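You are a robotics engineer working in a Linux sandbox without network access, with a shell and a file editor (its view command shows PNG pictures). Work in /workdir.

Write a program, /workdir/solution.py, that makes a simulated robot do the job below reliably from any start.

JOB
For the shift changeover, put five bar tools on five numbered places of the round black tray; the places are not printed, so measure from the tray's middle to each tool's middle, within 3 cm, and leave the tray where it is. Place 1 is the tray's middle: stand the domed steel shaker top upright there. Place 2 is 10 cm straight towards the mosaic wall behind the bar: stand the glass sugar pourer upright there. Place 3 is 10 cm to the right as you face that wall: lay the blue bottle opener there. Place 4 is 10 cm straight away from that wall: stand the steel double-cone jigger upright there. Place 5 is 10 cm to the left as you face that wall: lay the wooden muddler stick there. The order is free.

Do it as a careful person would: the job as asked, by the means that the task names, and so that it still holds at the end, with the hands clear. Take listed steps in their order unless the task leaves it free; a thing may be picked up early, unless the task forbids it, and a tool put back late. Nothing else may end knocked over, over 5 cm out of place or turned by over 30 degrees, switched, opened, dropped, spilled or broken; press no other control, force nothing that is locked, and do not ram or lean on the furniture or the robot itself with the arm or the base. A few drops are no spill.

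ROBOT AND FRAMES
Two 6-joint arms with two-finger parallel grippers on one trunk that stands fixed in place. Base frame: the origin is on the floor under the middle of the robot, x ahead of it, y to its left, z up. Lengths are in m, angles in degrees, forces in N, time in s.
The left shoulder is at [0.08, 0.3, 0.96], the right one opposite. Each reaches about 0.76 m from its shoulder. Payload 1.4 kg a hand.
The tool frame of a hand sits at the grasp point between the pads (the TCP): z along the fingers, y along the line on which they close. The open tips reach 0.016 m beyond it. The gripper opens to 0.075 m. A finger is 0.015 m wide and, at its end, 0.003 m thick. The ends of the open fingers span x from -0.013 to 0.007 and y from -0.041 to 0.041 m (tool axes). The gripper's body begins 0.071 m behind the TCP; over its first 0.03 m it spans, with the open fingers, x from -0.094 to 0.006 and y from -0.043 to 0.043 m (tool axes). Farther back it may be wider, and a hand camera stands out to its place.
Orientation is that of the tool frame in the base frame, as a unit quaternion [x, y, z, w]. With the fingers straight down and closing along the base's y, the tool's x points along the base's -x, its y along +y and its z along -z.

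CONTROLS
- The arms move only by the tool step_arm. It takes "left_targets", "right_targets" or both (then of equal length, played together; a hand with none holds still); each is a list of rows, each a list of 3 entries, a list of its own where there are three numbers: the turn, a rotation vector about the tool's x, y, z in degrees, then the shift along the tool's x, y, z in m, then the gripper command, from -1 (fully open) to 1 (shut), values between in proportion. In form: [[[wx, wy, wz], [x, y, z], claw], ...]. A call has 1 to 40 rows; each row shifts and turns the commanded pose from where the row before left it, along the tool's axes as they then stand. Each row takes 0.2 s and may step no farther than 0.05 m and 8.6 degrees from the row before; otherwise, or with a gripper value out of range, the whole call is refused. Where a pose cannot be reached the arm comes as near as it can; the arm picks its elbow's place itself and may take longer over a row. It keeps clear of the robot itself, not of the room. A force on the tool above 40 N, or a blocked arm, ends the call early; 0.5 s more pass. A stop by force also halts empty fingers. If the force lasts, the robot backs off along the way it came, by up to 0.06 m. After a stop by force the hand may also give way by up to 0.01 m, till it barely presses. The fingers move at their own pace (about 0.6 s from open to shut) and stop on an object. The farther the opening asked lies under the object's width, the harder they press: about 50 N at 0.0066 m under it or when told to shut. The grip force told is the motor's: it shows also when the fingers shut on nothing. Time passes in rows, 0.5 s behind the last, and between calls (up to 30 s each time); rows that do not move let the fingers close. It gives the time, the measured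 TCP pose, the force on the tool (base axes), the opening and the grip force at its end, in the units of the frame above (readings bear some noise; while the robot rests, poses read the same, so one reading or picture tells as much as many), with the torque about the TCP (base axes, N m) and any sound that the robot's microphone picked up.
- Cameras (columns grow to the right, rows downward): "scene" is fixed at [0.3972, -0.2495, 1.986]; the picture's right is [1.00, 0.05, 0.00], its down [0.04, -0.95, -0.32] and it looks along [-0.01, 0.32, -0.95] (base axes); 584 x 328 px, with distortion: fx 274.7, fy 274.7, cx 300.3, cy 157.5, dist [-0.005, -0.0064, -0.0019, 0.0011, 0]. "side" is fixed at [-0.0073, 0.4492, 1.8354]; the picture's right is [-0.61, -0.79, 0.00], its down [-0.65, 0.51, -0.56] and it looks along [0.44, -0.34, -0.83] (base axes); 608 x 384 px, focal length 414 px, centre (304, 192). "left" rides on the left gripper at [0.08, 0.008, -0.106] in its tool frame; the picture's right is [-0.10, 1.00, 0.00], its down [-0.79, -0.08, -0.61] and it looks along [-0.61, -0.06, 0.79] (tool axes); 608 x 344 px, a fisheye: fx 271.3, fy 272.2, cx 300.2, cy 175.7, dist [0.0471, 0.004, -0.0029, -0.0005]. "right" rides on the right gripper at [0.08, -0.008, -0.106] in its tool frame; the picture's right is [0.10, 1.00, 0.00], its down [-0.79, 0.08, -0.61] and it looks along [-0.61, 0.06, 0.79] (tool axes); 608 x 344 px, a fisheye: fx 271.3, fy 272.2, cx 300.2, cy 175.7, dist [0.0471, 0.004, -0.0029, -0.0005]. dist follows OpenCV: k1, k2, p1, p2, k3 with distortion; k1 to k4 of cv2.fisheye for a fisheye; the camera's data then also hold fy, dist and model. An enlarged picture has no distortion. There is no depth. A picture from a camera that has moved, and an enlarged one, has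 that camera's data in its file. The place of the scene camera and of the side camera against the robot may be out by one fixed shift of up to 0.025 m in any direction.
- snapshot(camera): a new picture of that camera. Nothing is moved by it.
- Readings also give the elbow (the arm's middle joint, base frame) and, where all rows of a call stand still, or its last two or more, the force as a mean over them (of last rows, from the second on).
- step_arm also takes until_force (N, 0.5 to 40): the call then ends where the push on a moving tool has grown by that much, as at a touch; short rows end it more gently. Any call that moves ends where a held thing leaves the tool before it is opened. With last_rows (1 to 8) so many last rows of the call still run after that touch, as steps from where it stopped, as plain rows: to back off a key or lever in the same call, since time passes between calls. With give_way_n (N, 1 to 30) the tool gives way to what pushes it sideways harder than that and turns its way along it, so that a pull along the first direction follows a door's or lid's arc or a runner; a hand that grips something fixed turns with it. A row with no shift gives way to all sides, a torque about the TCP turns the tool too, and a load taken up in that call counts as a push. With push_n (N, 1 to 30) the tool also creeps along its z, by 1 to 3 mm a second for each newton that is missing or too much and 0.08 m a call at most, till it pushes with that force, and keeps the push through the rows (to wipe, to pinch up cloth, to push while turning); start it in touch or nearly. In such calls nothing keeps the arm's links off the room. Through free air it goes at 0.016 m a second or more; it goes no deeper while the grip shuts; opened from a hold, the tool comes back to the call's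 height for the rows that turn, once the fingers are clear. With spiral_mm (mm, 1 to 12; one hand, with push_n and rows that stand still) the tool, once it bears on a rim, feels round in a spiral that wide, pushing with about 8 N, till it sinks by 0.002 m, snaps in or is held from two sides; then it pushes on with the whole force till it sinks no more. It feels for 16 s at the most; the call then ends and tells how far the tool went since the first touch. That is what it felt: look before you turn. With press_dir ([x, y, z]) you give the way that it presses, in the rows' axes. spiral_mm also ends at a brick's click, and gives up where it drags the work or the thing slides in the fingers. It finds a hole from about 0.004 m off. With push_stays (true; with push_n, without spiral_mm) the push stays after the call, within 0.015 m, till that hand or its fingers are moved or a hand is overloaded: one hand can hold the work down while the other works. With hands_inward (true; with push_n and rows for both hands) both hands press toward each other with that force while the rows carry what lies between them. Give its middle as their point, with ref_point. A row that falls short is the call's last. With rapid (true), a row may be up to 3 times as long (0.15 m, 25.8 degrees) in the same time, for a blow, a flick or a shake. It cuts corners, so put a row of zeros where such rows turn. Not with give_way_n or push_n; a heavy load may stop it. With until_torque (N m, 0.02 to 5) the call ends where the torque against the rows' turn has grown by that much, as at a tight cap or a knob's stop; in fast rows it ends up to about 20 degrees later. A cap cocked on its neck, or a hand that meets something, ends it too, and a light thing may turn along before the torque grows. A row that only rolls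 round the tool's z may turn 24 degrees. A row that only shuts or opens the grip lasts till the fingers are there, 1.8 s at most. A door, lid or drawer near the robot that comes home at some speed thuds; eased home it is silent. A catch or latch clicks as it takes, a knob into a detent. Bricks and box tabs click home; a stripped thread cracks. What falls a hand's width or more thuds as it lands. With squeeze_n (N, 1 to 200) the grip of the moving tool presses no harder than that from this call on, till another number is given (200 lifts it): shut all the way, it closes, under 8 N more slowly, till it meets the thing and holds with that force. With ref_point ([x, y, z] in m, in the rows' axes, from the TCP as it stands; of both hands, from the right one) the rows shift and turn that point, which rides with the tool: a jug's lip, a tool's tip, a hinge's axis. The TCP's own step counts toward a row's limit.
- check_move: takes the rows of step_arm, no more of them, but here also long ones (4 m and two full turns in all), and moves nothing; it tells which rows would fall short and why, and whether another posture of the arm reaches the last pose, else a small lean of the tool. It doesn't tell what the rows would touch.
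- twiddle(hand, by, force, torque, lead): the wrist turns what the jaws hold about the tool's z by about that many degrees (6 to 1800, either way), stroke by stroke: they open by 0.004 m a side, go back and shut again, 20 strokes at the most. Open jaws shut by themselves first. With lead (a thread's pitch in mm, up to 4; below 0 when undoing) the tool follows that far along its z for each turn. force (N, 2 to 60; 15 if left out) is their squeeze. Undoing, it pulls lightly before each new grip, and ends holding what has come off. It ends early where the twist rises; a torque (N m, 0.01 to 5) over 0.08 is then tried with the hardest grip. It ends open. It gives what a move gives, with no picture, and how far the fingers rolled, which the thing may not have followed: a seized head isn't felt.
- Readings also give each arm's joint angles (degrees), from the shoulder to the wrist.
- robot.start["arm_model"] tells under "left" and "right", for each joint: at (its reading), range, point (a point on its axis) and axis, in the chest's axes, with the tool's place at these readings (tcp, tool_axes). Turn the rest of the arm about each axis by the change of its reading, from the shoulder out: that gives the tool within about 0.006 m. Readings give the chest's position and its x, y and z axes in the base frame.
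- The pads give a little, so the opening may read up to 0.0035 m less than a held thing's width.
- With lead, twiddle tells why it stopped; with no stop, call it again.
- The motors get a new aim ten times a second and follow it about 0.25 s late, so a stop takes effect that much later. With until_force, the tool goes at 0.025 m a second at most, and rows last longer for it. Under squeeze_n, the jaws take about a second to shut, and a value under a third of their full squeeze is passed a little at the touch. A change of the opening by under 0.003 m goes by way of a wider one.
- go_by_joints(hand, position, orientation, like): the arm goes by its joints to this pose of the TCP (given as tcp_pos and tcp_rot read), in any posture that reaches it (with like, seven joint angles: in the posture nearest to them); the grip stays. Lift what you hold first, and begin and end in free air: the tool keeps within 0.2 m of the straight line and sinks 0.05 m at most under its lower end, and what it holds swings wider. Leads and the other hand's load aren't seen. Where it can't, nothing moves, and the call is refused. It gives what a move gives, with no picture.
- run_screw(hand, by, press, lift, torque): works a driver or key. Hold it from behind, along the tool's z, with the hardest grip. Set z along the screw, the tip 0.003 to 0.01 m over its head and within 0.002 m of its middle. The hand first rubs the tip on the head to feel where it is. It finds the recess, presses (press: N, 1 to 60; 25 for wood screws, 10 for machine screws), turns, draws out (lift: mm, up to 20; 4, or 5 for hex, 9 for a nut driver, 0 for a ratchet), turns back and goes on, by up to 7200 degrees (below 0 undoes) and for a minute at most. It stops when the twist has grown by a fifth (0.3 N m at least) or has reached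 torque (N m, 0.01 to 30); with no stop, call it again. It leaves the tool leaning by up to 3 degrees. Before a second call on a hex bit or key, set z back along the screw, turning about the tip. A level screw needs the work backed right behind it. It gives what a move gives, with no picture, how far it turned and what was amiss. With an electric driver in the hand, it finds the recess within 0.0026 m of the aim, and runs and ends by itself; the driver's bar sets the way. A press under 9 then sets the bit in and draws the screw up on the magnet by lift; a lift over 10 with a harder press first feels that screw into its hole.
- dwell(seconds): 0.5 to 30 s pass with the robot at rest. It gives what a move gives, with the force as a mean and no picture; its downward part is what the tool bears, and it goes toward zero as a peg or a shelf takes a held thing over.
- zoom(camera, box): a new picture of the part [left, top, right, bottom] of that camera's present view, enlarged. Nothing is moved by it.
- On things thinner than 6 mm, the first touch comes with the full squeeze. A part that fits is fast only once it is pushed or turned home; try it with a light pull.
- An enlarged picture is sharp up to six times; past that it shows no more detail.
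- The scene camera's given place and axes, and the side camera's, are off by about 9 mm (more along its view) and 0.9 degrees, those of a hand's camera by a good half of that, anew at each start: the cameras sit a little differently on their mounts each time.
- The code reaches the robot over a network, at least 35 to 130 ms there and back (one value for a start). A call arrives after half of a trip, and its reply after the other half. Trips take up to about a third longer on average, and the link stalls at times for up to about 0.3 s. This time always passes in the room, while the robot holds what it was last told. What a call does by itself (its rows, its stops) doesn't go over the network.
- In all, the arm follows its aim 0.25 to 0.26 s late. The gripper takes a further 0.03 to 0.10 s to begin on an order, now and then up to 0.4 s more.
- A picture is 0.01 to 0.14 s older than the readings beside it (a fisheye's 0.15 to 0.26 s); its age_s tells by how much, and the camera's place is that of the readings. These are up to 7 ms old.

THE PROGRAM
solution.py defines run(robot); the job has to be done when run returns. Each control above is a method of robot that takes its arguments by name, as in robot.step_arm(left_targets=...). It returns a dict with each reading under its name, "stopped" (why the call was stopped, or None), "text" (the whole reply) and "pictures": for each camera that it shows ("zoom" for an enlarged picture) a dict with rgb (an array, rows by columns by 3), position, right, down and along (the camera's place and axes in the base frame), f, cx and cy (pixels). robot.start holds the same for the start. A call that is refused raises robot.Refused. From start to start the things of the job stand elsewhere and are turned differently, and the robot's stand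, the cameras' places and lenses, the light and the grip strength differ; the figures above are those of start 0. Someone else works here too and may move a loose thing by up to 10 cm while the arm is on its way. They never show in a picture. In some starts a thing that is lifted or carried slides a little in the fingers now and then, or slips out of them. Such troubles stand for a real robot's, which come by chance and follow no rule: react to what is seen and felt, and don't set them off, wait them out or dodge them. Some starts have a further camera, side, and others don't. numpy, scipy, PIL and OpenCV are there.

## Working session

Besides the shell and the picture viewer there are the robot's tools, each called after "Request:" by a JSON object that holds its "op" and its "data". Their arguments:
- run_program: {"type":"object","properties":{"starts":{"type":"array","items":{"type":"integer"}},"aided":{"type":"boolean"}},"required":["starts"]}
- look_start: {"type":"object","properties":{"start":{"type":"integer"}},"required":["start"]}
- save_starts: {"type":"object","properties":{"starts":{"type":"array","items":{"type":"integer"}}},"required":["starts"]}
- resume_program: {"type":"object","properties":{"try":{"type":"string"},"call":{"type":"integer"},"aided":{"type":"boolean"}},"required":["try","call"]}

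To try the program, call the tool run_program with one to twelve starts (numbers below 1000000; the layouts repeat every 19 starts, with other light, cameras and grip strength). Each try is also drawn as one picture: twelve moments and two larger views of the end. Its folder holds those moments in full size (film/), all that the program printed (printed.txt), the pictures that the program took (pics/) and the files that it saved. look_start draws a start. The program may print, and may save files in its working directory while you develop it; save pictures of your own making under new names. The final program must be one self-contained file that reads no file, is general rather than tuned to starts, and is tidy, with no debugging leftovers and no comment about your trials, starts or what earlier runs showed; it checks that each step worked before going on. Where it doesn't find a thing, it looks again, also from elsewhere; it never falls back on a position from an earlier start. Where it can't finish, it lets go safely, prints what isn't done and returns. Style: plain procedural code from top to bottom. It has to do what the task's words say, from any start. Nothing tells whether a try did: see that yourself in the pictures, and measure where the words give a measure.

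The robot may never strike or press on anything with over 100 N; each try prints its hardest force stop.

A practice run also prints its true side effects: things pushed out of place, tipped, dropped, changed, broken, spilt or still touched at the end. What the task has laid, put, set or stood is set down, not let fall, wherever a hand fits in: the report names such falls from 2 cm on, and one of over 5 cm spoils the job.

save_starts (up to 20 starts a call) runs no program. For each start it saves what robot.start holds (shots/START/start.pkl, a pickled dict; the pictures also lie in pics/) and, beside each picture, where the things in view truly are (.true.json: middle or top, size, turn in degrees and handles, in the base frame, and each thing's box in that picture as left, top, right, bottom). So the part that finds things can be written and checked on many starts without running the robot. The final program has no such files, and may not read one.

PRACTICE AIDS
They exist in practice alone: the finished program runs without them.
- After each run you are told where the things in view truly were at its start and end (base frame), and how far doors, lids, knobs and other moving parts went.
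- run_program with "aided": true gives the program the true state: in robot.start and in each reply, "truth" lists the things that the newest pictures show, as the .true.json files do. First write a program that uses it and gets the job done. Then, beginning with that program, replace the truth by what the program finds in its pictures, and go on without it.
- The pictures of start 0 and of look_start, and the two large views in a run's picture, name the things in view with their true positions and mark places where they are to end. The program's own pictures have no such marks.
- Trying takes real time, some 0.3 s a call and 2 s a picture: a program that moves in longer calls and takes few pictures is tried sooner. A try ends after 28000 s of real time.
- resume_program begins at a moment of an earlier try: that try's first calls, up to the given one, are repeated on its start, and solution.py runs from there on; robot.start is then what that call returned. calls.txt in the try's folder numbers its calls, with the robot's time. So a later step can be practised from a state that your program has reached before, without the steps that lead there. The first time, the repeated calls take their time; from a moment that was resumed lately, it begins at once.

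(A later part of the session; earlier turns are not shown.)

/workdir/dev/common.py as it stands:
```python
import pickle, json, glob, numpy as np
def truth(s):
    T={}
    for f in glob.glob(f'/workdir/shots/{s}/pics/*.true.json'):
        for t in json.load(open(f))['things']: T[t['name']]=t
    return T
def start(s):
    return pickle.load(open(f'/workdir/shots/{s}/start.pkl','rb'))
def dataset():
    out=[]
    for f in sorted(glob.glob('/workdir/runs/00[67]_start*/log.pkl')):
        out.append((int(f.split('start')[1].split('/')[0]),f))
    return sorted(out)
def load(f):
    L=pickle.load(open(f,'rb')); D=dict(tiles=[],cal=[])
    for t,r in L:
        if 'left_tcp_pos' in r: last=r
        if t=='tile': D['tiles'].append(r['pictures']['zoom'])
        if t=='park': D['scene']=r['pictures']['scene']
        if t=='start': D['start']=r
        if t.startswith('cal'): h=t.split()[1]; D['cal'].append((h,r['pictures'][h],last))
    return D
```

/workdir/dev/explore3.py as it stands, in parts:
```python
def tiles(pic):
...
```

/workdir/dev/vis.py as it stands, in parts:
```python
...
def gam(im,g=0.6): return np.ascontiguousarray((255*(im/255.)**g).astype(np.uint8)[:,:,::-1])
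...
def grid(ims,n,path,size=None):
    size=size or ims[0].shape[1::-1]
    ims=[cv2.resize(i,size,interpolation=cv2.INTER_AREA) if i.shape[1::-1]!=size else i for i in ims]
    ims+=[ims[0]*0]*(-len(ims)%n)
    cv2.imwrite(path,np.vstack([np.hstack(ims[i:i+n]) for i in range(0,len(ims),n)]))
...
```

```bash
cd /workdir/dev; cat model.py mos.py det.py det3.py explore3.py
```

```text
import cv2, numpy as np
from scipy.spatial.transform import Rotation as Rot
from vis import project
UP=np.array([0,0,1.0])
# (height along the axis from the middle, radius, shows as a line)
def prof(rows,mid): 
    a=np.array(rows,float); a[:,0]-=mid; return a
SHAPES={
 'jigger':prof([(0,0.0188,0),(0.035,0.0088,1),(0.088,0.0212,1)],0.044),
 'shaker top':prof([(0,0.039,0),(0.009,0.039,0),(0.013,0.0425,0),(0.028,0.0385,0),(0.038,0.034,0),(0.054,0.022,0),(0.062,0.0225,1),(0.088,0.0222,1),(0.093,0.008,0)],0.0465),
 'sugar pourer':prof([(0,0.031,0),(0.0855,0.031,1),(0.1,0.031,0),(0.114,0.028,1),(0.127,0.0275,1),(0.135,0.008,0)],0.0675),
 'muddler':prof([(-0.1025,0.008,0),(-0.095,0.012,0),(-0.022,0.010,0),(0.02,0.0092,0),(0.064,0.011,0),(0.095,0.014,0),(0.1025,0.0135,0)],0),
 'bottle opener':prof([(-0.07,0.006,0),(-0.06,0.011,0),(-0.034,0.0115,0),(0.018,0.0075,0)],0),
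 'round tray':prof([(0,0.163,0),(0.0225,0.175,1)],0.012),
}
def outline(name,middle,axis,eye,gap=0.003):
    S=SHAPES[name]; s,r=S[:,0],S[:,1]
    to=eye-middle; high=to@axis; flat=to-high*axis; far=max(np.linalg.norm(flat),1e-6)
    e1=flat/far; e2=np.cross(axis,e1)
    n=np.column_stack([np.diff(s),-np.diff(r)]); length=np.hypot(*n.T); n/=length[:,None]
    faces=np.vstack([[0,-1],n,[0,1]])
    pts=[];tan=[]
    for i in range(len(s)):
        a=np.linspace(0,2*np.pi,max(8,int(2*np.pi*r[i]/gap)),endpoint=False)
        f0,f1=[nr*(far*np.cos(a)-r[i])+nz*(high-s[i])>0 for nr,nz in faces[i:i+2]]
        a=a[(f0|f1) if S[i,2] else f0!=f1]
        pts.append(np.column_stack([r[i]*np.cos(a),r[i]*np.sin(a),0*a+s[i]])); tan.append(np.column_stack([-np.sin(a),np.cos(a),0*a]))
    for i,(nr,nz) in enumerate(n):
        c=(r[i]-nz*(high-s[i])/nr)/far
        if abs(c)<1:
            k=max(1,int(length[i]/gap)); t=(np.arange(k)+.5)/k
            for a in (np.arccos(c),-np.arccos(c)):
                p0,p1=[np.array([r[j]*np.cos(a),r[j]*np.sin(a),s[j]]) for j in (i,i+1)]
                pts.append(p0+t[:,None]*(p1-p0)); tan.append(np.tile((p1-p0)/length[i],(k,1)))
    pts=np.vstack(pts);tan=np.vstack(tan)
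    ray=np.array([far,0,high])-pts; ray/=np.linalg.norm(ray,axis=1)[:,None]
    q=pts[:,None]+ray[:,None]*np.linspace(0.004,0.12,20)[:,None]
    hidden=(np.hypot(q[...,0],q[...,1])<np.interp(q[...,2],s,r,left=0,right=0)-0.0007).any(1)
    B=np.array([e1,e2,axis])
    return middle+pts[~hidden]@B, tan[~hidden]@B
def edge_field(rgb,blur=1.0,spread=0,k=3.0):
    g=cv2.GaussianBlur(np.log(rgb.astype(np.float32)+12),(0,0),blur)
    gx=cv2.Scharr(g,-1,1,0);gy=cv2.Scharr(g,-1,0,1)
    xx,xy,yy=(gx*gx).sum(2),(gx*gy).sum(2),(gy*gy).sum(2)
    m=xx+yy
    F=np.dstack([xx-yy,2*xy])/(m+k*k*np.median(m[m>0]))[...,None]
    return cv2.GaussianBlur(F,(0,0),spread) if spread else F
def normals(pic,pts,tan):
    uv=project(pic,pts); t=project(pic,pts+1e-4*tan)-uv; t/=np.linalg.norm(t,axis=-1,keepdims=True)+1e-12
    return uv,np.stack([-t[...,1],t[...,0]],-1)
def sample(F,uv):
    sh=uv.shape[:-1]; m=uv.reshape(-1,sh[-1],2).astype(np.float32)
    return cv2.remap(F,m,None,cv2.INTER_LINEAR).reshape(*sh,-1)
def match(F,uv,n):
    f=sample(F,uv); return f[...,0]*(n[...,0]**2-n[...,1]**2)+f[...,1]*2*n[...,0]*n[...,1]
def moved(pic,rv,dp,pivot=None):
    R=Rot.from_rotvec(rv).as_matrix(); q=dict(pic); pivot=pic['position'] if pivot is None else pivot
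    for k in('right','down','along'): q[k]=R@pic[k]
    q['position']=pivot+R@(pic['position']-pivot)+dp
    return q
from model import *; from vis import *; from common import *
def mosaic(tiles):
    f=tiles[0]['f']; h,w=tiles[0]['rgb'].shape[:2]
    cx=max(t['cx']*f/t['f'] for t in tiles); cy=max(t['cy']*f/t['f'] for t in tiles)
    W=int(max(cx+(w-t['cx'])*f/t['f'] for t in tiles)); H=int(max(cy+(h-t['cy'])*f/t['f'] for t in tiles))
    rgb=np.zeros((H,W,3),np.uint8); F=np.zeros((H,W,2),np.float32)
    for t in tiles:
        k=f/t['f']; M=np.array([[k,0,cx-k*t['cx']],[0,k,cy-k*t['cy']]])
        m=cv2.warpAffine(np.pad(np.ones((t['rgb'].shape[0]-4,t['rgb'].shape[1]-4),np.uint8),2),M,(W,H),flags=cv2.INTER_NEAREST)>0
        rgb[m]=cv2.warpAffine(t['rgb'],M,(W,H))[m]; F[m]=cv2.warpAffine(edge_field(t['rgb']),M,(W,H))[m]
    return dict(tiles[0],rgb=rgb,F=F,cx=cx,cy=cy)
if __name__=='__main__':
    ims=[]
    for s,f in dataset():
        D=load(f); p=mosaic(D['tiles']); T=truth(s%19)
        row=[]
        for n in ['jigger','shaker top','sugar pourer','bottle opener']:
            u,v=project(p,T[n]['centre']).astype(int)
            row.append(gam(cv2.getRectSubPix(p['rgb'],(150,150),(float(u),float(v)))))
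        im=np.hstack(row); cv2.putText(im,str(s),(2,14),0,.5,(0,255,0)); ims.append(im)
    grid(ims,3,'../v/a.png')
from mos import *
import time,sys
MID={'jigger':0.044,'shaker top':0.0465,'sugar pourer':0.0675,'round tray':0.012,'muddler':0.0135,'bottle opener':0.0115}
def score_grid(pic,F,name,axis,z,xr,yr,step,cell,gap):
    k=int(round(cell/step)); off=(np.arange(k)-(k-1)/2)*step
    O=np.stack(np.meshgrid(off,off,[0],indexing='ij'),-1).reshape(-1,1,3).astype(np.float32)
    xs=np.arange(xr[0],xr[1],k*step)+k*step/2; ys=np.arange(yr[0],yr[1],k*step)+k*step/2
    S=np.zeros((len(xs),k,len(ys),k),np.float32)
    for i,x in enumerate(xs):
        for j,y in enumerate(ys):
            c=np.array([x,y,z]); pts,tan=outline(name,c,axis,pic['position'],gap)
            uv,n=normals(pic,pts,tan)
            S[i,:,j,:]=match(F,project(pic,pts+O),n).mean(1).reshape(k,k)
    return S.reshape(len(xs)*k,-1),(xs[:,None]+off).ravel(),(ys[:,None]+off).ravel()
def peaks(S,xs,ys,n,apart):
    S=S.copy(); out=[]
    for _ in range(n):
        i,j=np.unravel_index(S.argmax(),S.shape); out.append((float(S[i,j]),xs[i],ys[j]))
        S[np.hypot(xs[:,None]-xs[i],ys-ys[j])<apart]=-1
    return out
if __name__=='__main__':
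  for s,f in dataset():
    D=load(f); p=mosaic(D['tiles']); T=truth(s%19); F=cv2.GaussianBlur(p['F'],(0,0),0.8); t0=time.time()
    S,xs,ys=score_grid(p,cv2.GaussianBlur(F,(0,0),1.5),'round tray',UP,0.912,(0.35,0.75),(-0.25,0.45),0.003,0.1,0.008)
    pk=peaks(S,xs,ys,2,0.05); off=np.array(pk[0][1:])-T['round tray']['centre'][:2]
    line=f'{s:2d} tray {pk[0][0]:.2f}/{pk[1][0]:.2f} off {(off*1000).round()}'
    for n in ['jigger','shaker top','sugar pourer']:
        S,xs,ys=score_grid(p,F,n,UP,0.9+MID[n],(0.3,0.9),(-0.62,0.8),0.002,0.06,0.004)
        pk=peaks(S,xs,ys,6,0.03); c=np.array(T[n]['centre'][:2])+off
        good=[q for q in pk if np.hypot(*(q[1:]-c))<0.03]; bad=[q for q in pk if np.hypot(*(q[1:]-c))>=0.03]
        near=min(T,key=lambda m:np.hypot(*(np.array(T[m]['centre'][:2])+off-bad[0][1:]))); dn=np.hypot(*(np.array(T[near]['centre'][:2])+off-bad[0][1:]))
        line+=f" | {n[:6]} {good[0][0] if good else 0:.2f} {((good[0][1:]-c)*1000).round() if good else ''} bad {bad[0][0]:.2f} {near[:6] if dn<0.06 else np.round(bad[0][1:],2)}"
    print(line,round(time.time()-t0,1),flush=True)
from det import *
def fields(rgb,blur=0.9,pool=1.0,k=1.7):
    L=np.log(rgb.astype(np.float32)+12)
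    g=cv2.GaussianBlur(L,(0,0),blur)
    gx=cv2.Scharr(g,-1,1,0);gy=cv2.Scharr(g,-1,0,1)
    xx,xy,yy=[cv2.GaussianBlur(a.sum(2),(0,0),pool) for a in (gx*gx,gx*gy,gy*gy)]
    m=xx+yy; med=np.median(m)
    return np.dstack([(xx-yy)/(m+k*k*med),2*xy/(m+k*k*med),np.sqrt(m/3)/32,g[...,1]])
def mosaic2(tiles):
    f=tiles[0]['f']; h,w=tiles[0]['rgb'].shape[:2]
    cx=max(t['cx']*f/t['f'] for t in tiles); cy=max(t['cy']*f/t['f'] for t in tiles)
    W=int(max(cx+(w-t['cx'])*f/t['f'] for t in tiles)); H=int(max(cy+(h-t['cy'])*f/t['f'] for t in tiles))
    rgb=np.zeros((H,W,3),np.uint8); F=np.zeros((H,W,4),np.float32)
    for t in tiles:
        k=f/t['f']; M=np.array([[k,0,cx-k*t['cx']],[0,k,cy-k*t['cy']]])
        m=cv2.warpAffine(np.pad(np.ones((t['rgb'].shape[0]-4,t['rgb'].shape[1]-4),np.uint8),2),M,(W,H),flags=cv2.INTER_NEAREST)>0
        rgb[m]=cv2.warpAffine(t['rgb'],M,(W,H))[m]; F[m]=cv2.warpAffine(fields(t['rgb']),M,(W,H))[m]
    return dict(tiles[0],rgb=rgb,F=F,cx=cx,cy=cy)
TOP={'jigger':(0.0212,0.988),'shaker top':(0.0222,0.988),'sugar pourer':(0.0275,1.027)}
if __name__=='__main__':
  out=[]
  for s,f in dataset():
    D=load(f); p=mosaic2(D['tiles']); T=truth(s%19); F=np.ascontiguousarray(p['F'][...,:2])
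    S,xs,ys=score_grid(p,cv2.GaussianBlur(F,(0,0),1.5),'round tray',UP,0.912,(0.35,0.75),(-0.25,0.45),0.003,0.1,0.008)
    pk=peaks(S,xs,ys,2,0.05); off=np.array(pk[0][1:])-T['round tray']['centre'][:2]
    for n in TOP:
        S,xs,ys=score_grid(p,F,n,UP,0.9+MID[n],(0.3,0.9),(-0.62,0.8),0.002,0.06,0.004)
        got=False
        for sc,x,y in peaks(S,xs,ys,14,0.02):
            d={m:np.hypot(*(np.array(T[m]['centre'][:2])+off-(x,y))) for m in T if m!='round tray'}; near=min(d,key=d.get)
            label=near if d[near]<(0.03 if near==n else 0.05) else 'none'
            if label==n:
                if got: continue
                got=True
            pts,tan=outline(n,np.array([x,y,0.9+MID[n]]),UP,p['position'],0.002); m=match(F,*normals(p,pts,tan))
            r,z=TOP[n]; a=np.linspace(0,2*np.pi,96,endpoint=False); tn=np.stack([-np.sin(a),np.cos(a),0*a],-1)
            ring=match(F,*normals(p,circle((x,y),r,z,96),tn)); sec=np.sort(ring.reshape(8,-1).mean(1))
            inner=sample(p['F'],project(p,np.vstack([circle((x,y),r*k,z,24) for k in(.2,.4,.6,.75)])))
            onr=sample(p['F'],project(p,circle((x,y),r,z,96)))
            out.append((s,n,label,x,y,[sc,ring.mean(),sec[:3].mean(),inner[:,2].mean(),np.median(onr[:,2]),inner[:,3].mean()]))
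  pickle.dump(out,open('cands.pkl','wb'))
def tiles(pic):
    h,w=pic['rgb'].shape[:2]
    m=1000/pic['f']; bw,bh=int(w/m),int(h/m)
    X,Y=np.meshgrid(np.arange(0.33,0.88,0.02),np.arange(-0.62,0.80,0.02))
    uv=project(pic,np.stack([X.ravel(),Y.ravel(),0*X.ravel()+0.95],-1))
    uv=uv[(uv>0).all(1)&(uv<[w,h]).all(1)]
    boxes=[]
    while len(uv):
        top=int(min(uv[:,1].min(),h-bh)); row=uv[uv[:,1]<=top+bh-3] if top<h-bh else uv
        left=int(min(row[:,0].min(),w-bw))
        for l in range(left,int(row[:,0].max())+1,bw-4):
            l=min(l,w-bw); boxes.append([l,top,l+bw,top+bh])
        uv=uv[uv[:,1]>top+bh-3] if top<h-bh else uv[:0]
    return boxes
def run(robot):
    T={t['name']:np.array(t['centre']) for t in robot.start['truth']}
    LOG.append(('start',robot.start))
    for h in SIDE:
        cmd[h]=pose(robot.start,h); s=SIDE[h]
        go(robot,h,[cmd[h][0][0],cmd[h][0][1],max(0.995,cmd[h][0][2])],cmd[h][1],joint=False)
        go(robot,h,[0.085,0.58*s,1.12],tool_axes(85*s,25))
    p=pic(robot,'scene','park')['pictures']['scene']
    B=tiles(p)
    for b in B: zoom(robot,'scene',b,'tile')

    for h in SIDE:
        s=SIDE[h]; yaw=heading(h,T['round tray']); far=np.hypot(*(T['round tray'][:2]-[0.06,0.3*s]))
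        for k,(dy,r,z,tilt,roll) in enumerate([(30*s,0.33,1.10,22,20*s),(0,max(0.30,far-0.19),1.10,25,0),(0,max(0.33,far-0.22),1.13,32,-25*s)]):
            a=np.radians(yaw+dy); r=min(r,0.42)
            p=[0.06+r*np.cos(a),0.3*s+r*np.sin(a),z]
            if go(robot,h,p,tool_axes(yaw+dy,tilt,roll),tag='mv'):
                LOG.append(('dwell',robot.dwell(seconds=0.5))); pic(robot,h,f'cal {h} {k}')
        go(robot,h,[0.085,0.58*s,1.12],tool_axes(85*s,25))
    pickle.dump(LOG,open('log.pkl','wb'))
```

View /workdir/start0/pics/000_scene.png

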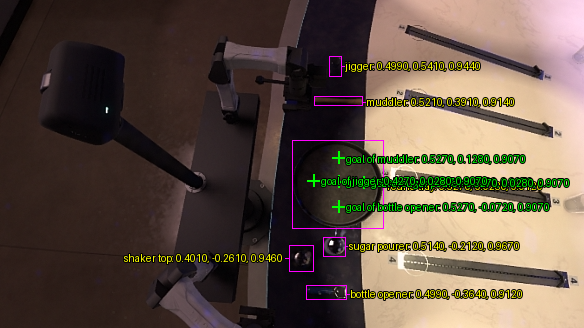

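```bash
cd /workdir/dev; python -c "
from common import *
for s in range(19):
    T=truth(s)
    print(s,' | '.join(n[:4]+' %.2f %.2f'%tuple(T[n]['centre'][:2]) for n in ['round tray','shaker top','sugar pourer','bottle opener','jigger','muddler'] if n in T), [n for n in T if n not in ['round tray','shaker top','sugar pourer','bottle opener','jigger','muddler']])
print(truth(0))
"; ls ../runs; ls ../runs/007_start20 2>/dev/null| head; ls ../v
```

```text
0 roun 0.53 0.03 | shak 0.40 -0.26 | suga 0.51 -0.21 | bott 0.50 -0.36 | jigg 0.50 0.54 | mudd 0.52 0.39 []
1 roun 0.48 0.11 | shak 0.51 -0.15 | suga 0.73 -0.09 | bott 0.53 -0.37 | jigg 0.45 0.34 | mudd 0.60 0.37 []
2 roun 0.48 0.13 | shak 0.51 -0.15 | suga 0.65 -0.23 | bott 0.53 -0.41 | jigg 0.62 0.55 | mudd 0.56 0.38 []
3 roun 0.51 0.08 | shak 0.41 -0.20 | suga 0.65 -0.16 | bott 0.48 -0.37 | jigg 0.46 0.42 | mudd 0.56 0.31 []
4 roun 0.54 0.28 | shak 0.46 -0.05 | suga 0.67 -0.07 | bott 0.46 -0.21 | jigg 0.55 0.68 | mudd 0.43 0.57 []
5 roun 0.54 0.14 | shak 0.48 -0.11 | suga 0.62 -0.25 | bott 0.51 -0.37 | jigg 0.58 0.56 | mudd 0.59 0.39 []
6 roun 0.55 0.04 | shak 0.48 -0.21 | suga 0.69 -0.25 | bott 0.50 -0.44 | jigg 0.55 0.43 | mudd 0.57 0.25 []
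7 roun 0.61 0.07 | shak 0.42 -0.20 | suga 0.64 -0.19 | bott 0.48 -0.41 | jigg 0.48 0.44 | mudd 0.53 0.38 []
8 roun 0.58 0.06 | shak 0.49 -0.18 | suga 0.64 -0.20 | bott 0.57 -0.30 | jigg 0.60 0.38 | mudd 0.53 0.29 []
9 roun 0.50 0.14 | shak 0.47 -0.20 | suga 0.58 -0.16 | bott 0.67 -0.27 | jigg 0.68 0.50 | mudd 0.65 0.39 []
10 roun 0.57 -0.10 | shak 0.49 -0.37 | suga 0.66 -0.47 | bott 0.49 -0.47 | jigg 0.65 0.30 | mudd 0.60 0.15 []
11 roun 0.62 0.05 | shak 0.62 -0.22 | suga 0.80 -0.21 | bott 0.74 -0.37 | jigg 0.70 0.51 | mudd 0.64 0.34 []
12 roun 0.56 0.08 | shak 0.50 -0.21 | suga 0.67 -0.28 | bott 0.55 -0.36 | jigg 0.65 0.53 | mudd 0.49 0.39 []
13 roun 0.57 0.12 | shak 0.52 -0.18 | suga 0.66 -0.17 | bott 0.64 -0.27 | jigg 0.67 0.44 | mudd 0.65 0.37 []
14 roun 0.52 0.10 | shak 0.52 -0.16 | suga 0.67 -0.17 | bott 0.61 -0.31 | jigg 0.54 0.52 | mudd 0.65 0.35 []
15 roun 0.58 0.09 | shak 0.42 -0.19 | suga 0.53 -0.17 | bott 0.56 -0.41 | jigg 0.49 0.55 | mudd 0.58 0.31 []
16 roun 0.53 -0.06 | shak 0.56 -0.34 | suga 0.68 -0.39 | bott 0.51 -0.51 | jigg 0.57 0.35 | mudd 0.65 0.18 []
17 roun 0.48 0.12 | shak 0.42 -0.11 | suga 0.68 -0.18 | bott 0.55 -0.19 | jigg 0.50 0.59 | mudd 0.48 0.37 []
18 roun 0.42 0.14 | shak 0.47 -0.10 | suga 0.69 -0.04 | bott 0.56 -0.28 | jigg 0.60 0.52 | mudd 0.62 0.41 []
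{'shaker top': {'name': 'shaker top', 'centre': [0.401, -0.261, 0.946], 'size': [0.086, 0.084, 0.093], 'yaw': 151.0, 'tilt': 0, 'foot_top_z': [0.9, 0.993], 'handles': [[0.401, -0.261, 0.977]], 'box': [-26, 178, 26, 248]}, 'round tray': {'name': 'round tray', 'centre': [0.527, 0.028, 0.912], 'size': [0.35, 0.35, 0.024], 'yaw': -90.0, 'tilt': 0, 'foot_top_z': [0.9, 0.924], 'box': [46, 162, 249, 315]}, 'sugar pourer': {'name': 'sugar pourer', 'centre': [0.514, -0.212, 0.967], 'size': [0.068, 0.068, 0.135], 'yaw': 91.0, 'tilt': 0, 'foot_top_z': [0.9, 1.035], 'box': [-1, 219, 76, 316]}, 'bottle opener': {'name': 'bottle opener', 'centre': [0.499, -0.364, 0.912], 'size': [0.14, 0.041, 0.023], 'yaw': 0.0, 'tilt': 0, 'foot_top_z': [0.9, 0.923], 'handles': [[0.468, -0.364, 0.911]], 'box': [-4, 221, 29, 255]}, 'jigger': {'name': 'jigger', 'centre': [0.499, 0.541, 0.944], 'size': [0.044, 0.042, 0.088], 'yaw': -11.0, 'tilt': 0, 'foot_top_z': [0.9, 0.988], 'box': [457, 199, 519, 272]}, 'muddler': {'name': 'muddler', 'centre': [0.521, 0.391, 0.914], 'size': [0.205, 0.028, 0.028], 'yaw': 0.0, 'tilt': 0, 'foot_top_z': [0.9, 0.928], 'handles': [[0.48, 0.391, 0.912]], 'box': [367, 218, 380, 264]}}
002_start11
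003_start4
004_start3
005_start11
005_start14
005_start6
006_start0
006_start10
006_start11
006_start17
006_start2
006_start4
007_start20
007_start22
007_start24
007_start25
007_start26
007_start27
007_start28
007_start31
007_start32
007_start33
007_start34
007_start35
008_start1
calls.txt
film
film.png
log.pkl
pics
printed.txt
solution.py
a.png
b.png
loc11.png
loc14.png
loc6.png
scenes0.png
scenes1.png
sides.png
```

```bash
cd /workdir/dev; python mos.py; cat > t0.py <<'E'
from common import *; from vis import *
ims=[]
for s,f in dataset()[::6]:
    D=load(f)
    ims+=[gam(p['rgb']) for h,p,r in D['cal']]
grid(ims,3,'../v/b.png',(506,286))
E
python t0.py
```

```text
(no output)
```

View /workdir/v/a.png

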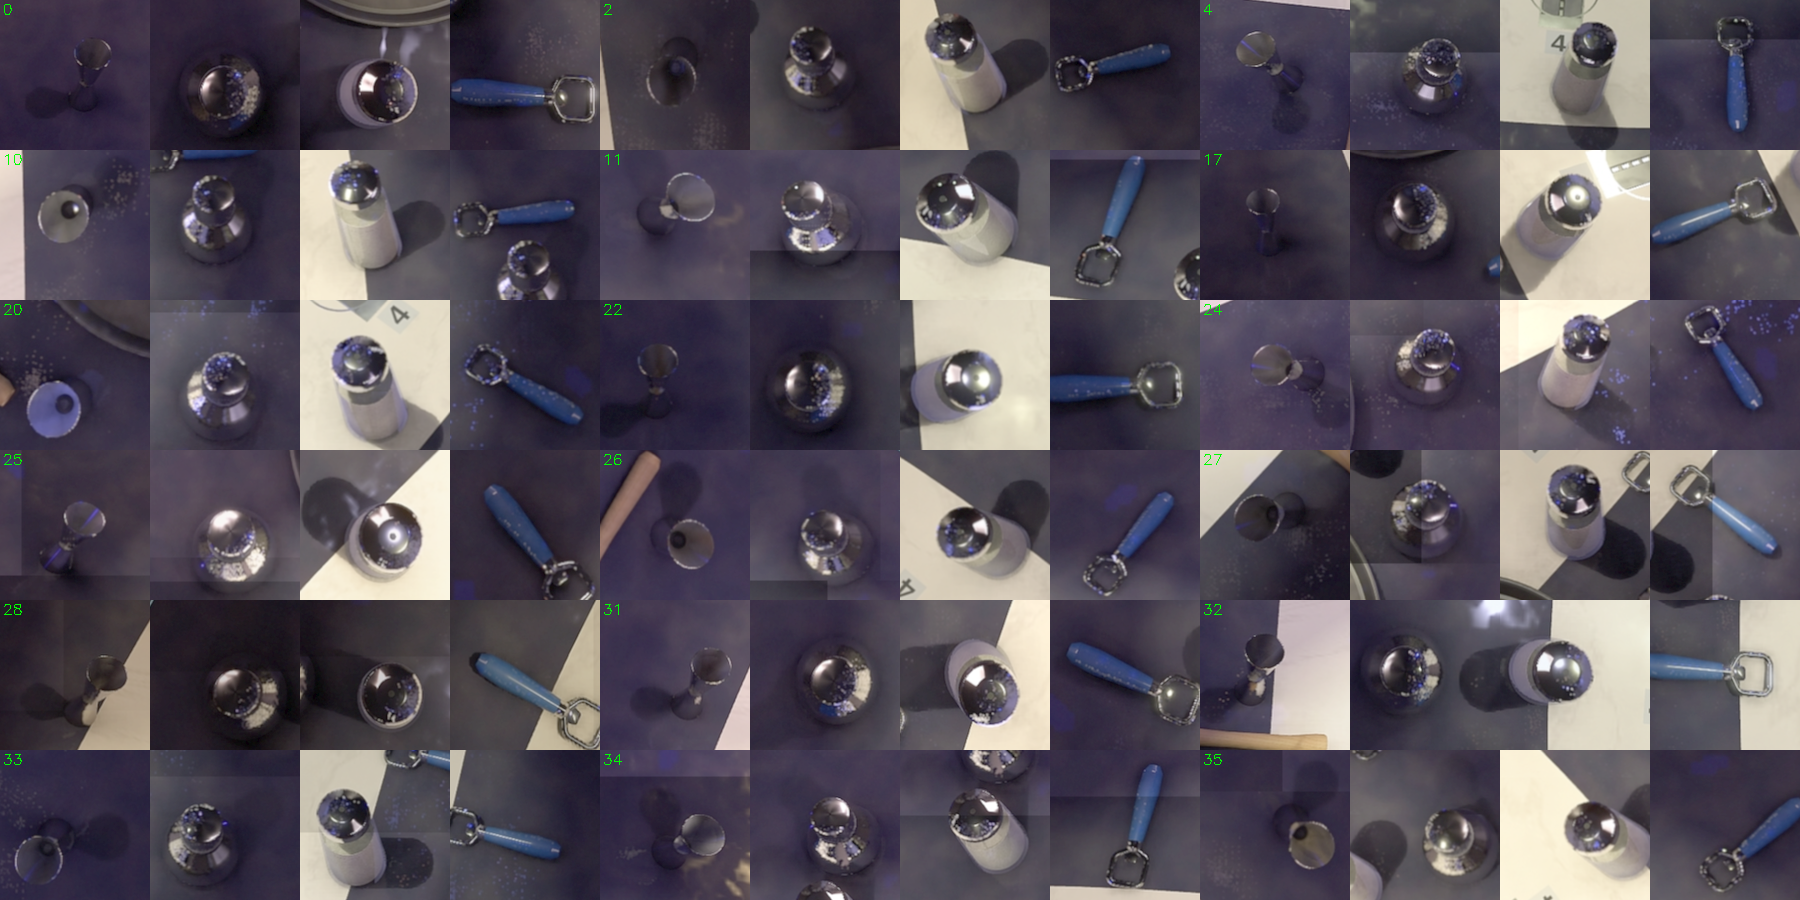

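View /workdir/v/b.png

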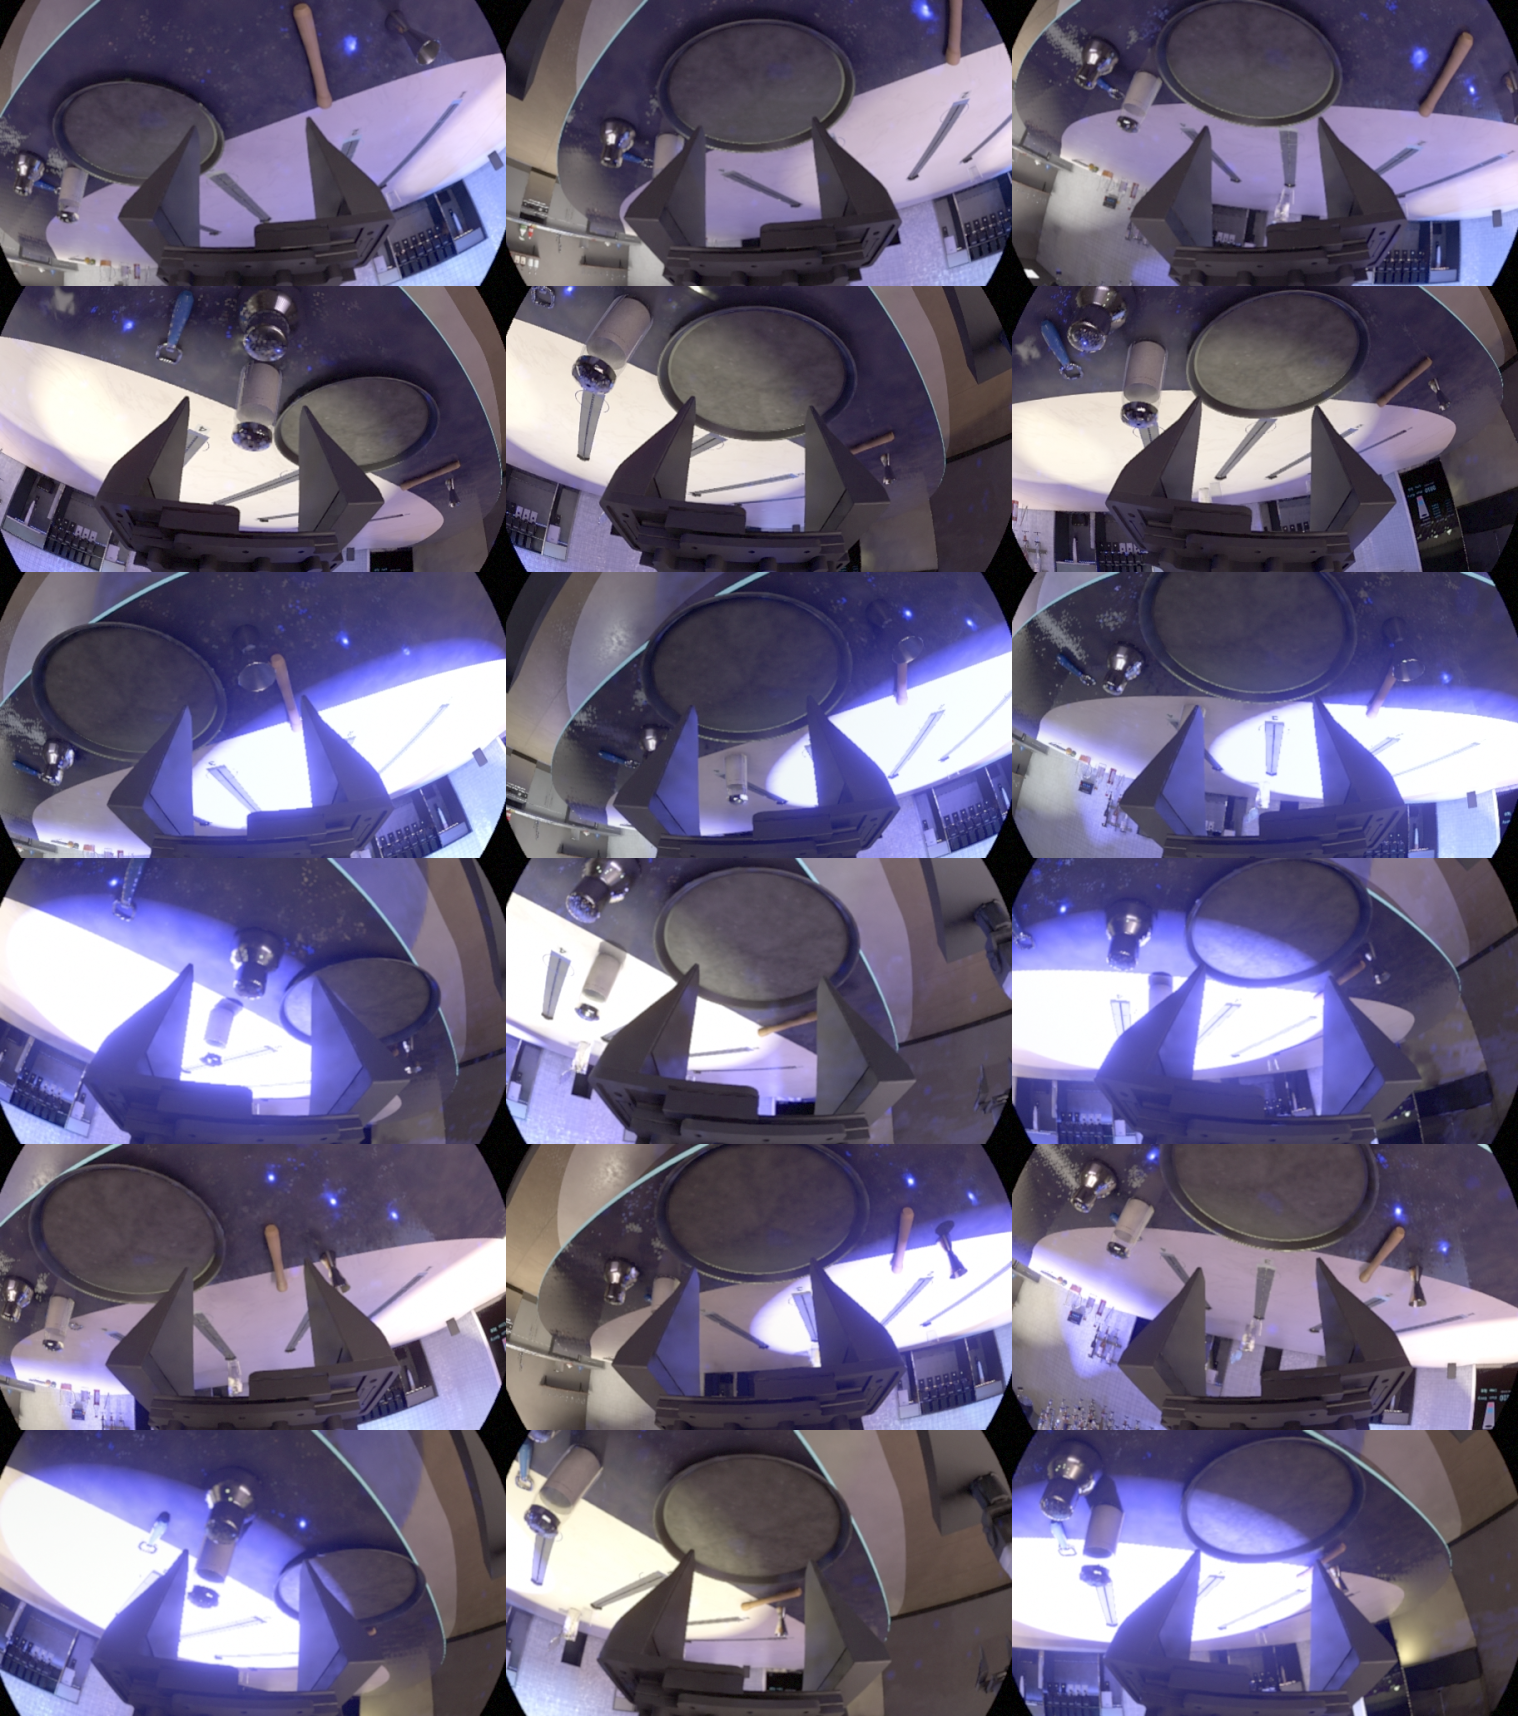

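```bash
mkdir -p /workdir/src; cd /workdir/src; cat > a_head.py <<'E'
"""Lays five bar tools on their places of the round tray.

The scene camera finds the things by their outlines, the hand cameras calibrate it and
guide each grasp, and a small planner picks hand, grasp, order and way for each tool.
Lengths are in metres, angles in radians unless a name or a row of step_arm says degrees.
"""
import itertools

import cv2
import numpy as np
from scipy.spatial.transform import Rotation

UP = np.array([0.0, 0.0, 1.0])
WALLWARD = np.array([1.0, 0.0, 0.0])
LEFTWARD = np.cross(UP, WALLWARD)

# ---------------------------------------------------------------- the job and its things

TRAY, SHAKER, POURER, OPENER, JIGGER, MUDDLER = (
    "tray", "shaker top", "sugar pourer", "bottle opener", "jigger", "muddler")
PLACES = {SHAKER: 0.0 * WALLWARD, POURER: 0.1 * WALLWARD, OPENER: -0.1 * LEFTWARD,
          JIGGER: -0.1 * WALLWARD, MUDDLER: 0.1 * LEFTWARD}
STANDING = (POURER, SHAKER, JIGGER)
LYING = (MUDDLER, OPENER)

COUNTER = 0.9
COUNTER_AREA = ((0.30, 0.90), (-0.62, 0.80))
TRAY_FLOOR, TRAY_TOP = COUNTER + 0.007, COUNTER + 0.024
TRAY_INSIDE, TRAY_OUTSIDE = 0.160, 0.175

# Each thing as a turned profile: distance along its axis from its middle, radius,
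# and whether that circle shows as a line even where it is no silhouette.
PROFILES = {name: np.array(rows) for name, rows in {
    TRAY: [(-0.012, 0.163, 0), (0.0105, 0.175, 1)],
    JIGGER: [(-0.044, 0.0188, 0), (-0.009, 0.0088, 1), (0.044, 0.0212, 1)],
    SHAKER: [(-0.0465, 0.039, 0), (-0.0375, 0.039, 0), (-0.0335, 0.0425, 0), (-0.0185, 0.0385, 0),
             (-0.0085, 0.034, 0), (0.0075, 0.022, 0), (0.0155, 0.0225, 1), (0.0415, 0.0222, 1),
             (0.0465, 0.008, 0)],
    POURER: [(-0.0675, 0.031, 0), (0.018, 0.031, 1), (0.0325, 0.031, 0), (0.0465, 0.028, 1),
             (0.0595, 0.0275, 1), (0.0675, 0.008, 0)],
    MUDDLER: [(-0.1025, 0.008, 0), (-0.095, 0.012, 0), (-0.022, 0.010, 0), (0.02, 0.0092, 0),
              (0.064, 0.011, 0), (0.095, 0.014, 0), (0.1025, 0.0135, 0)],
    OPENER: [(-0.07, 0.006, 0), (-0.06, 0.011, 0), (-0.034, 0.0115, 0), (0.018, 0.0075, 0)],
}.items()}
# Half of the opener's flat ring: along the axis, across it.
OPENER_RING = np.array([(0.028, 0.008), (0.036, 0.0205), (0.064, 0.0205), (0.07, 0.013), (0.07, 0.0)])

# ---------------------------------------------------------------- the robot

SIDES = {"left": 1.0, "right": -1.0}
# Edges of one open finger as the hand's camera sees them, in the tool frame.
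FINGER_EDGES = np.array([(0.007, 0.064, -0.06), (0.007, 0.050, -0.02), (0.007, 0.0405, 0.016),
                         (0.007, 0.0375, 0.016), (-0.013, 0.0375, 0.016), (-0.05, 0.0375, -0.02),
                         (-0.075, 0.0375, -0.04)])
FINGERS = "fingers"
E
cat > b_vision.py <<'E'


# ---------------------------------------------------------------- geometry

def turn(vector):
    return Rotation.from_rotvec(vector).as_matrix()


def unit(v):
    return v / (np.linalg.norm(v, axis=-1, keepdims=True) + 1e-12)


def level(yaw):
    return np.stack([np.cos(yaw), np.sin(yaw), 0.0 * yaw], -1)


def yaw_of(v):
    return np.arctan2(v[..., 1], v[..., 0])


def apart(a, b):
    """Distance as seen from above."""
    return np.linalg.norm((a - b)[..., :2], axis=-1)


def polyline(corners, gap):
    """Points and tangents along straight pieces."""
    points, tangents = [], []
    for a, b in zip(corners, corners[1:]):
        count = max(1, int(np.linalg.norm(b - a) / gap))
        points.append(a + (np.arange(count)[:, None] + 0.5) / count * (b - a))
        tangents.append(np.tile(unit(b - a), (count, 1)))
    return np.vstack(points), np.vstack(tangents)


def resting(name, spot, axis, floor):
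    """The thing as it rests on a floor above the given spot, standing or lying."""
    profile = PROFILES[name]
    height = -profile[0, 0] if axis[2] > 0.5 else profile[:, 1].max()
    return {"middle": np.array([spot[0], spot[1], floor + height]), "axis": axis}


def floor_at(spot, things):
    on_tray = TRAY in things and apart(spot, things[TRAY]["middle"]) < TRAY_INSIDE
    return TRAY_FLOOR if on_tray else COUNTER


# ---------------------------------------------------------------- pictures

def project(picture, points):
    offset = points - picture["position"]
    x, y, z = offset @ picture["right"], offset @ picture["down"], offset @ picture["along"]
    if picture.get("model") == "fisheye":
        r = np.hypot(x, y) + 1e-9
        angle = np.arctan2(r, z)
        scale = angle * np.polyval([*picture["dist"][::-1], 1.0], angle ** 2) / r
    else:
        scale = 1.0 / np.maximum(z, 1e-3)
    return np.stack([picture["cx"] + picture["f"] * x * scale,
                     picture["cy"] + picture.get("fy", picture["f"]) * y * scale], -1)


def shifted_camera(picture, fix, pivot, axes):
    """The picture with its camera turned by fix[:3] about the pivot and shifted by fix[3:], in these axes."""
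    rotation = turn(axes @ fix[:3])
    moved = {key: rotation @ picture[key] for key in ("right", "down", "along")}
    moved["position"] = pivot + rotation @ (picture["position"] - pivot) + axes @ fix[3:]
    return {**picture, **moved}


def features(rgb):
    """Layers of a picture: edge direction and clearness, texture, sharp gradients and colour."""
    colour = cv2.GaussianBlur(np.log(rgb.astype(np.float32) + 12), (0, 0), 0.9)
    gx, gy = cv2.Scharr(colour, -1, 1, 0) / 32, cv2.Scharr(colour, -1, 0, 1) / 32
    sharp = np.dstack([(gx * gx - gy * gy).mean(2), 2 * (gx * gy).mean(2), (gx * gx + gy * gy).mean(2)])
    pooled = cv2.GaussianBlur(sharp, (0, 0), 1.0)
    grain = np.median(pooled[..., 2]) + 1e-6
    return {"edges": pooled[..., :2] / (pooled[..., 2:] + 3 * grain), "sharp": sharp / grain,
            "texture": np.sqrt(pooled[..., 2]), "colour": colour,
            "seen": np.pad(np.ones(np.subtract(rgb.shape[:2], 4), np.float32), 2)}


def joined(tiles):
    """One picture with features from enlarged parts of the same camera's view."""
    f = tiles[0]["f"]
    corners = np.array([(np.array([(0, 0), tile["rgb"].shape[1::-1]]) - (tile["cx"], tile["cy"])) * f / tile["f"]
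                        for tile in tiles]).reshape(-1, 2)
    centre, size = -corners.min(0), np.ptp(corners, axis=0).astype(int)
    whole = {}
    for tile in tiles:
        k = f / tile["f"]
        warp = np.array([[k, 0, centre[0] - k * tile["cx"]], [0, k, centre[1] - k * tile["cy"]]])
        layers = {key: cv2.warpAffine(layer, warp, size) for key, layer in features(tile["rgb"]).items()}
        for key, layer in layers.items():
            whole.setdefault(key, layer)[layers["seen"] > 0.99] = layer[layers["seen"] > 0.99]
    return {**tiles[0], **whole, "cx": centre[0], "cy": centre[1]}


def sample(layer, pixels):
    flat = pixels.reshape(-1, pixels.shape[-2], 2).astype(np.float32)
    return cv2.remap(layer, flat, None, cv2.INTER_LINEAR).reshape(pixels.shape[:-1] + layer.shape[2:])


# ---------------------------------------------------------------- outlines

def turned_outline(profile, far, high, gap):
    """Visible lines of a turned body about z, seen from the point (far, 0, high)."""
    s, r, marked = profile.T
    sides = unit(np.column_stack([np.diff(s), -np.diff(r)]))
    faces = np.vstack([(0, -1), sides, (0, 1)])
    lines = []
    for i in range(len(s)):
        angles = np.linspace(0, 2 * np.pi, max(8, int(2 * np.pi * r[i] / gap)), endpoint=False)
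        below, above = [out * (far * np.cos(angles) - r[i]) + up * (high - s[i]) > 0 for out, up in faces[i:i + 2]]
        angles = angles[below | above if marked[i] else below != above]
        lines.append((r[i] * level(angles) + s[i] * UP, level(angles + np.pi / 2)))
    for i, (out, up) in enumerate(sides):
        grazing = (r[i] - up * (high - s[i]) / out) / far
        if abs(grazing) < 1:
            for angle in (np.arccos(grazing), -np.arccos(grazing)):
                lines.append(polyline([r[j] * level(angle) + s[j] * UP for j in (i, i + 1)], gap))
    points, tangents = map(np.vstack, zip(*lines))
    rays = points[:, None] + unit((far, 0, high) - points)[:, None] * np.linspace(0.004, 0.12, 20)[:, None]
    hidden = (np.hypot(rays[..., 0], rays[..., 1]) < np.interp(rays[..., 2], s, r, 0, 0) - 0.0007).any(1)
    return points[~hidden], tangents[~hidden]


def outline(name, thing, eye):
    """Points and tangents of the lines that a thing shows to an eye."""
    middle, axis = thing["middle"], thing["axis"]
    gap = 0.007 if name == TRAY else 0.003
    if name == FINGERS:
        lines = [polyline(FINGER_EDGES * (1, side, 1) + middle, 0.002) for side in (1, -1)]
    else:
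        high = (eye - middle) @ axis
        across = eye - middle - high * axis
        frame = np.array([unit(across), np.cross(axis, unit(across)), axis])
        points, tangents = turned_outline(PROFILES[name], np.linalg.norm(across) + 1e-6, high, gap)
        lines = [(middle + points @ frame, tangents @ frame)]
    if name == OPENER:
        lines += [polyline(middle + OPENER_RING @ [axis, side * np.cross(UP, axis)], gap) for side in (1, -1)]
    return tuple(map(np.vstack, zip(*lines)))


def normals_at(picture, points, tangents):
    along = unit(project(picture, points + 1e-4 * tangents) - project(picture, points))
    return np.stack([-along[..., 1], along[..., 0]], -1)


def along_normals(layer, pixels, normals):
    """How strongly an edge layer points along the normals at these pixels."""
    values = sample(layer, pixels)
    nx, ny = normals[..., 0], normals[..., 1]
    return values[..., 0] * (nx * nx - ny * ny) + values[..., 1] * 2 * nx * ny


def agreement(picture, points, tangents, shifts=np.zeros((1, 3))):
    """For each shift of the lines, from -1 to 1: how well the picture's edges follow them."""
    pixels = project(picture, points + shifts[:, None])
    seen = sample(picture["seen"], pixels)
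    match = along_normals(picture["edges"], pixels, normals_at(picture, points, tangents))
    return (match * seen).sum(1) / np.maximum(seen.sum(1), 0.6 * len(points))


def fit_score(picture, name, thing):
    return agreement(picture, *outline(name, thing, picture["position"]))[0]


def square(reach, step):
    ticks = np.arange(-reach, reach + step / 2, step)
    return np.stack(np.meshgrid(ticks, ticks, [0.0], indexing="ij"), -1).reshape(-1, 3)


def best_shift(picture, name, thing, shifts):
    """The best score among shifted copies of a thing, and that copy."""
    scores = agreement(picture, *outline(name, thing, picture["position"]), shifts)
    return scores.max(), {**thing, "middle": thing["middle"] + shifts[scores.argmax()]}


def edge_pull(picture, name, thing, blur):
    """For each outline point: pixels to the edges near it, their weight, and pixels per metre of its motion."""
    points, tangents = outline(name, thing, picture["position"])
    pixels, normals = project(picture, points), normals_at(picture, points, tangents)
    offsets = np.linspace(-2.5 * blur, 2.5 * blur, 21)
    probes = pixels[:, None] + offsets[:, None] * normals[:, None]
    strength = np.maximum(along_normals(picture["sharp"], probes, normals[:, None]), 0)
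    strength = strength / (strength.max(1, keepdims=True) + 6) * sample(picture["seen"], probes)
    strength = strength ** 2 * np.exp(-0.5 * (offsets / blur) ** 2)
    pull = strength @ offsets / (strength.sum(1) + 1e-9)
    gain = np.stack([((project(picture, points + 1e-4 * axis) - pixels) * normals).sum(1) for axis in np.eye(3)], 1)
    return points, pull, strength.max(1), gain / 1e-4


def corrected(view, fixes):
    """A view's picture with the corrections of its camera applied."""
    fix = sum((fixes[key] for key in view["keys"]), np.zeros(6))
    return shifted_camera(view, fix, view["pivot"], view["axes"])


def adjust(views, things, fixes, spreads, blurs):
    """Moves things and camera corrections, in place, until the outlines lie on the pictures' edges.

    spreads names what may move, with how far it is likely to: for a camera's key three turns
    and three shifts, for a thing three shifts and its turn about the vertical.
    """
    ends = np.cumsum([len(spread) for spread in spreads.values()])
    slots = {key: slice(end - len(spreads[key]), end) for key, end in zip(spreads, ends)}
    stiffness = np.concatenate(list(spreads.values())) ** -2.0
    moved = np.concatenate([fixes.get(key, np.zeros(4)) for key in spreads])
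    for blur in np.repeat(blurs, 3):
        normal, slope = np.diag(stiffness), -stiffness * moved
        for view, (name, thing) in itertools.product(views, things.items()):
            points, pull, weight, gain = edge_pull(corrected(view, fixes), name, thing, blur)
            rows = np.zeros((len(points), len(moved)))
            for key in set(view["keys"]) & set(slots):
                rows[:, slots[key]] = -np.hstack([np.cross(points - view["pivot"], gain) @ view["axes"],
                                                  gain @ view["axes"]])
            if name in slots:
                rows[:, slots[name]] = np.column_stack([gain, np.cross(points - thing["middle"], gain)[:, 2]])
            weighted = rows.T * weight / (2 * blur) ** 2
            normal += weighted @ rows
            slope += weighted @ pull
        step = np.linalg.solve(normal, slope)
        moved += step
        for key, slot in slots.items():
            if key in things:
                things[key] = {"middle": things[key]["middle"] + step[slot][:3],
                               "axis": turn(step[slot][3] * UP) @ things[key]["axis"]}
            else:
                fixes[key] = fixes[key] + step[slot]
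E
cat > build.py <<'E'
import glob,sys
parts=sorted(glob.glob('/workdir/src/[a-z]_*.py'))
s=''.join(open(p).read() for p in parts)
open('/workdir/dev/sol.py','w').write(s)
if len(sys.argv)>1:
    extra=''.join(open(p).read() for p in sys.argv[1:] if p!='-')
    open('/workdir/solution.py','w').write(s+extra)
E
python build.py; cd ../dev; python -c "
from common import *
D=load(dataset()[0][1]); print({k:(v if k!='rgb' else v.shape) for k,v in D['tiles'][0].items()}); print({k:(v if k!='rgb' else v.shape) for k,v in D['cal'][0][1].items()}); print({k:(v if k!='rgb' else v.shape) for k,v in D['scene'].items()})
print(set(truth(s)['round tray']['yaw'] for s in range(19)))"
```

```text
{'position': array([ 0.3972, -0.2495,  1.986 ]), 'right': array([0.9989, 0.0466, 0.    ]), 'down': array([ 0.0441, -0.9462, -0.3206]), 'along': array([-0.0149,  0.3203, -0.9472]), 'f': 998.5, 'cx': 38.6, 'cy': 492.0, 'age_s': 0.041, 'rgb': (327, 584, 3)}
{'position': array([0.2796, 0.3334, 1.1729]), 'right': array([0.3955, 0.9045, 0.1594]), 'down': array([ 0.4304, -0.3358,  0.8378]), 'along': array([ 0.8114, -0.2628, -0.5221]), 'f': 271.3, 'cx': 300.2, 'cy': 175.7, 'fy': 272.2, 'dist': array([ 0.0471,  0.004 , -0.0029, -0.0005]), 'model': 'fisheye', 'age_s': 0.224, 'rgb': (344, 608, 3)}
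{'position': array([ 0.3972, -0.2495,  1.986 ]), 'right': array([0.9989, 0.0466, 0.    ]), 'down': array([ 0.0441, -0.9462, -0.3206]), 'along': array([-0.0149,  0.3203, -0.9472]), 'f': 274.7, 'cx': 300.3, 'cy': 157.5, 'fy': 274.7, 'dist': array([-0.005 , -0.0064, -0.0019,  0.0011,  0.    ]), 'model': 'radial', 'age_s': 0.025, 'rgb': (328, 584, 3)}
{-90.0}
```

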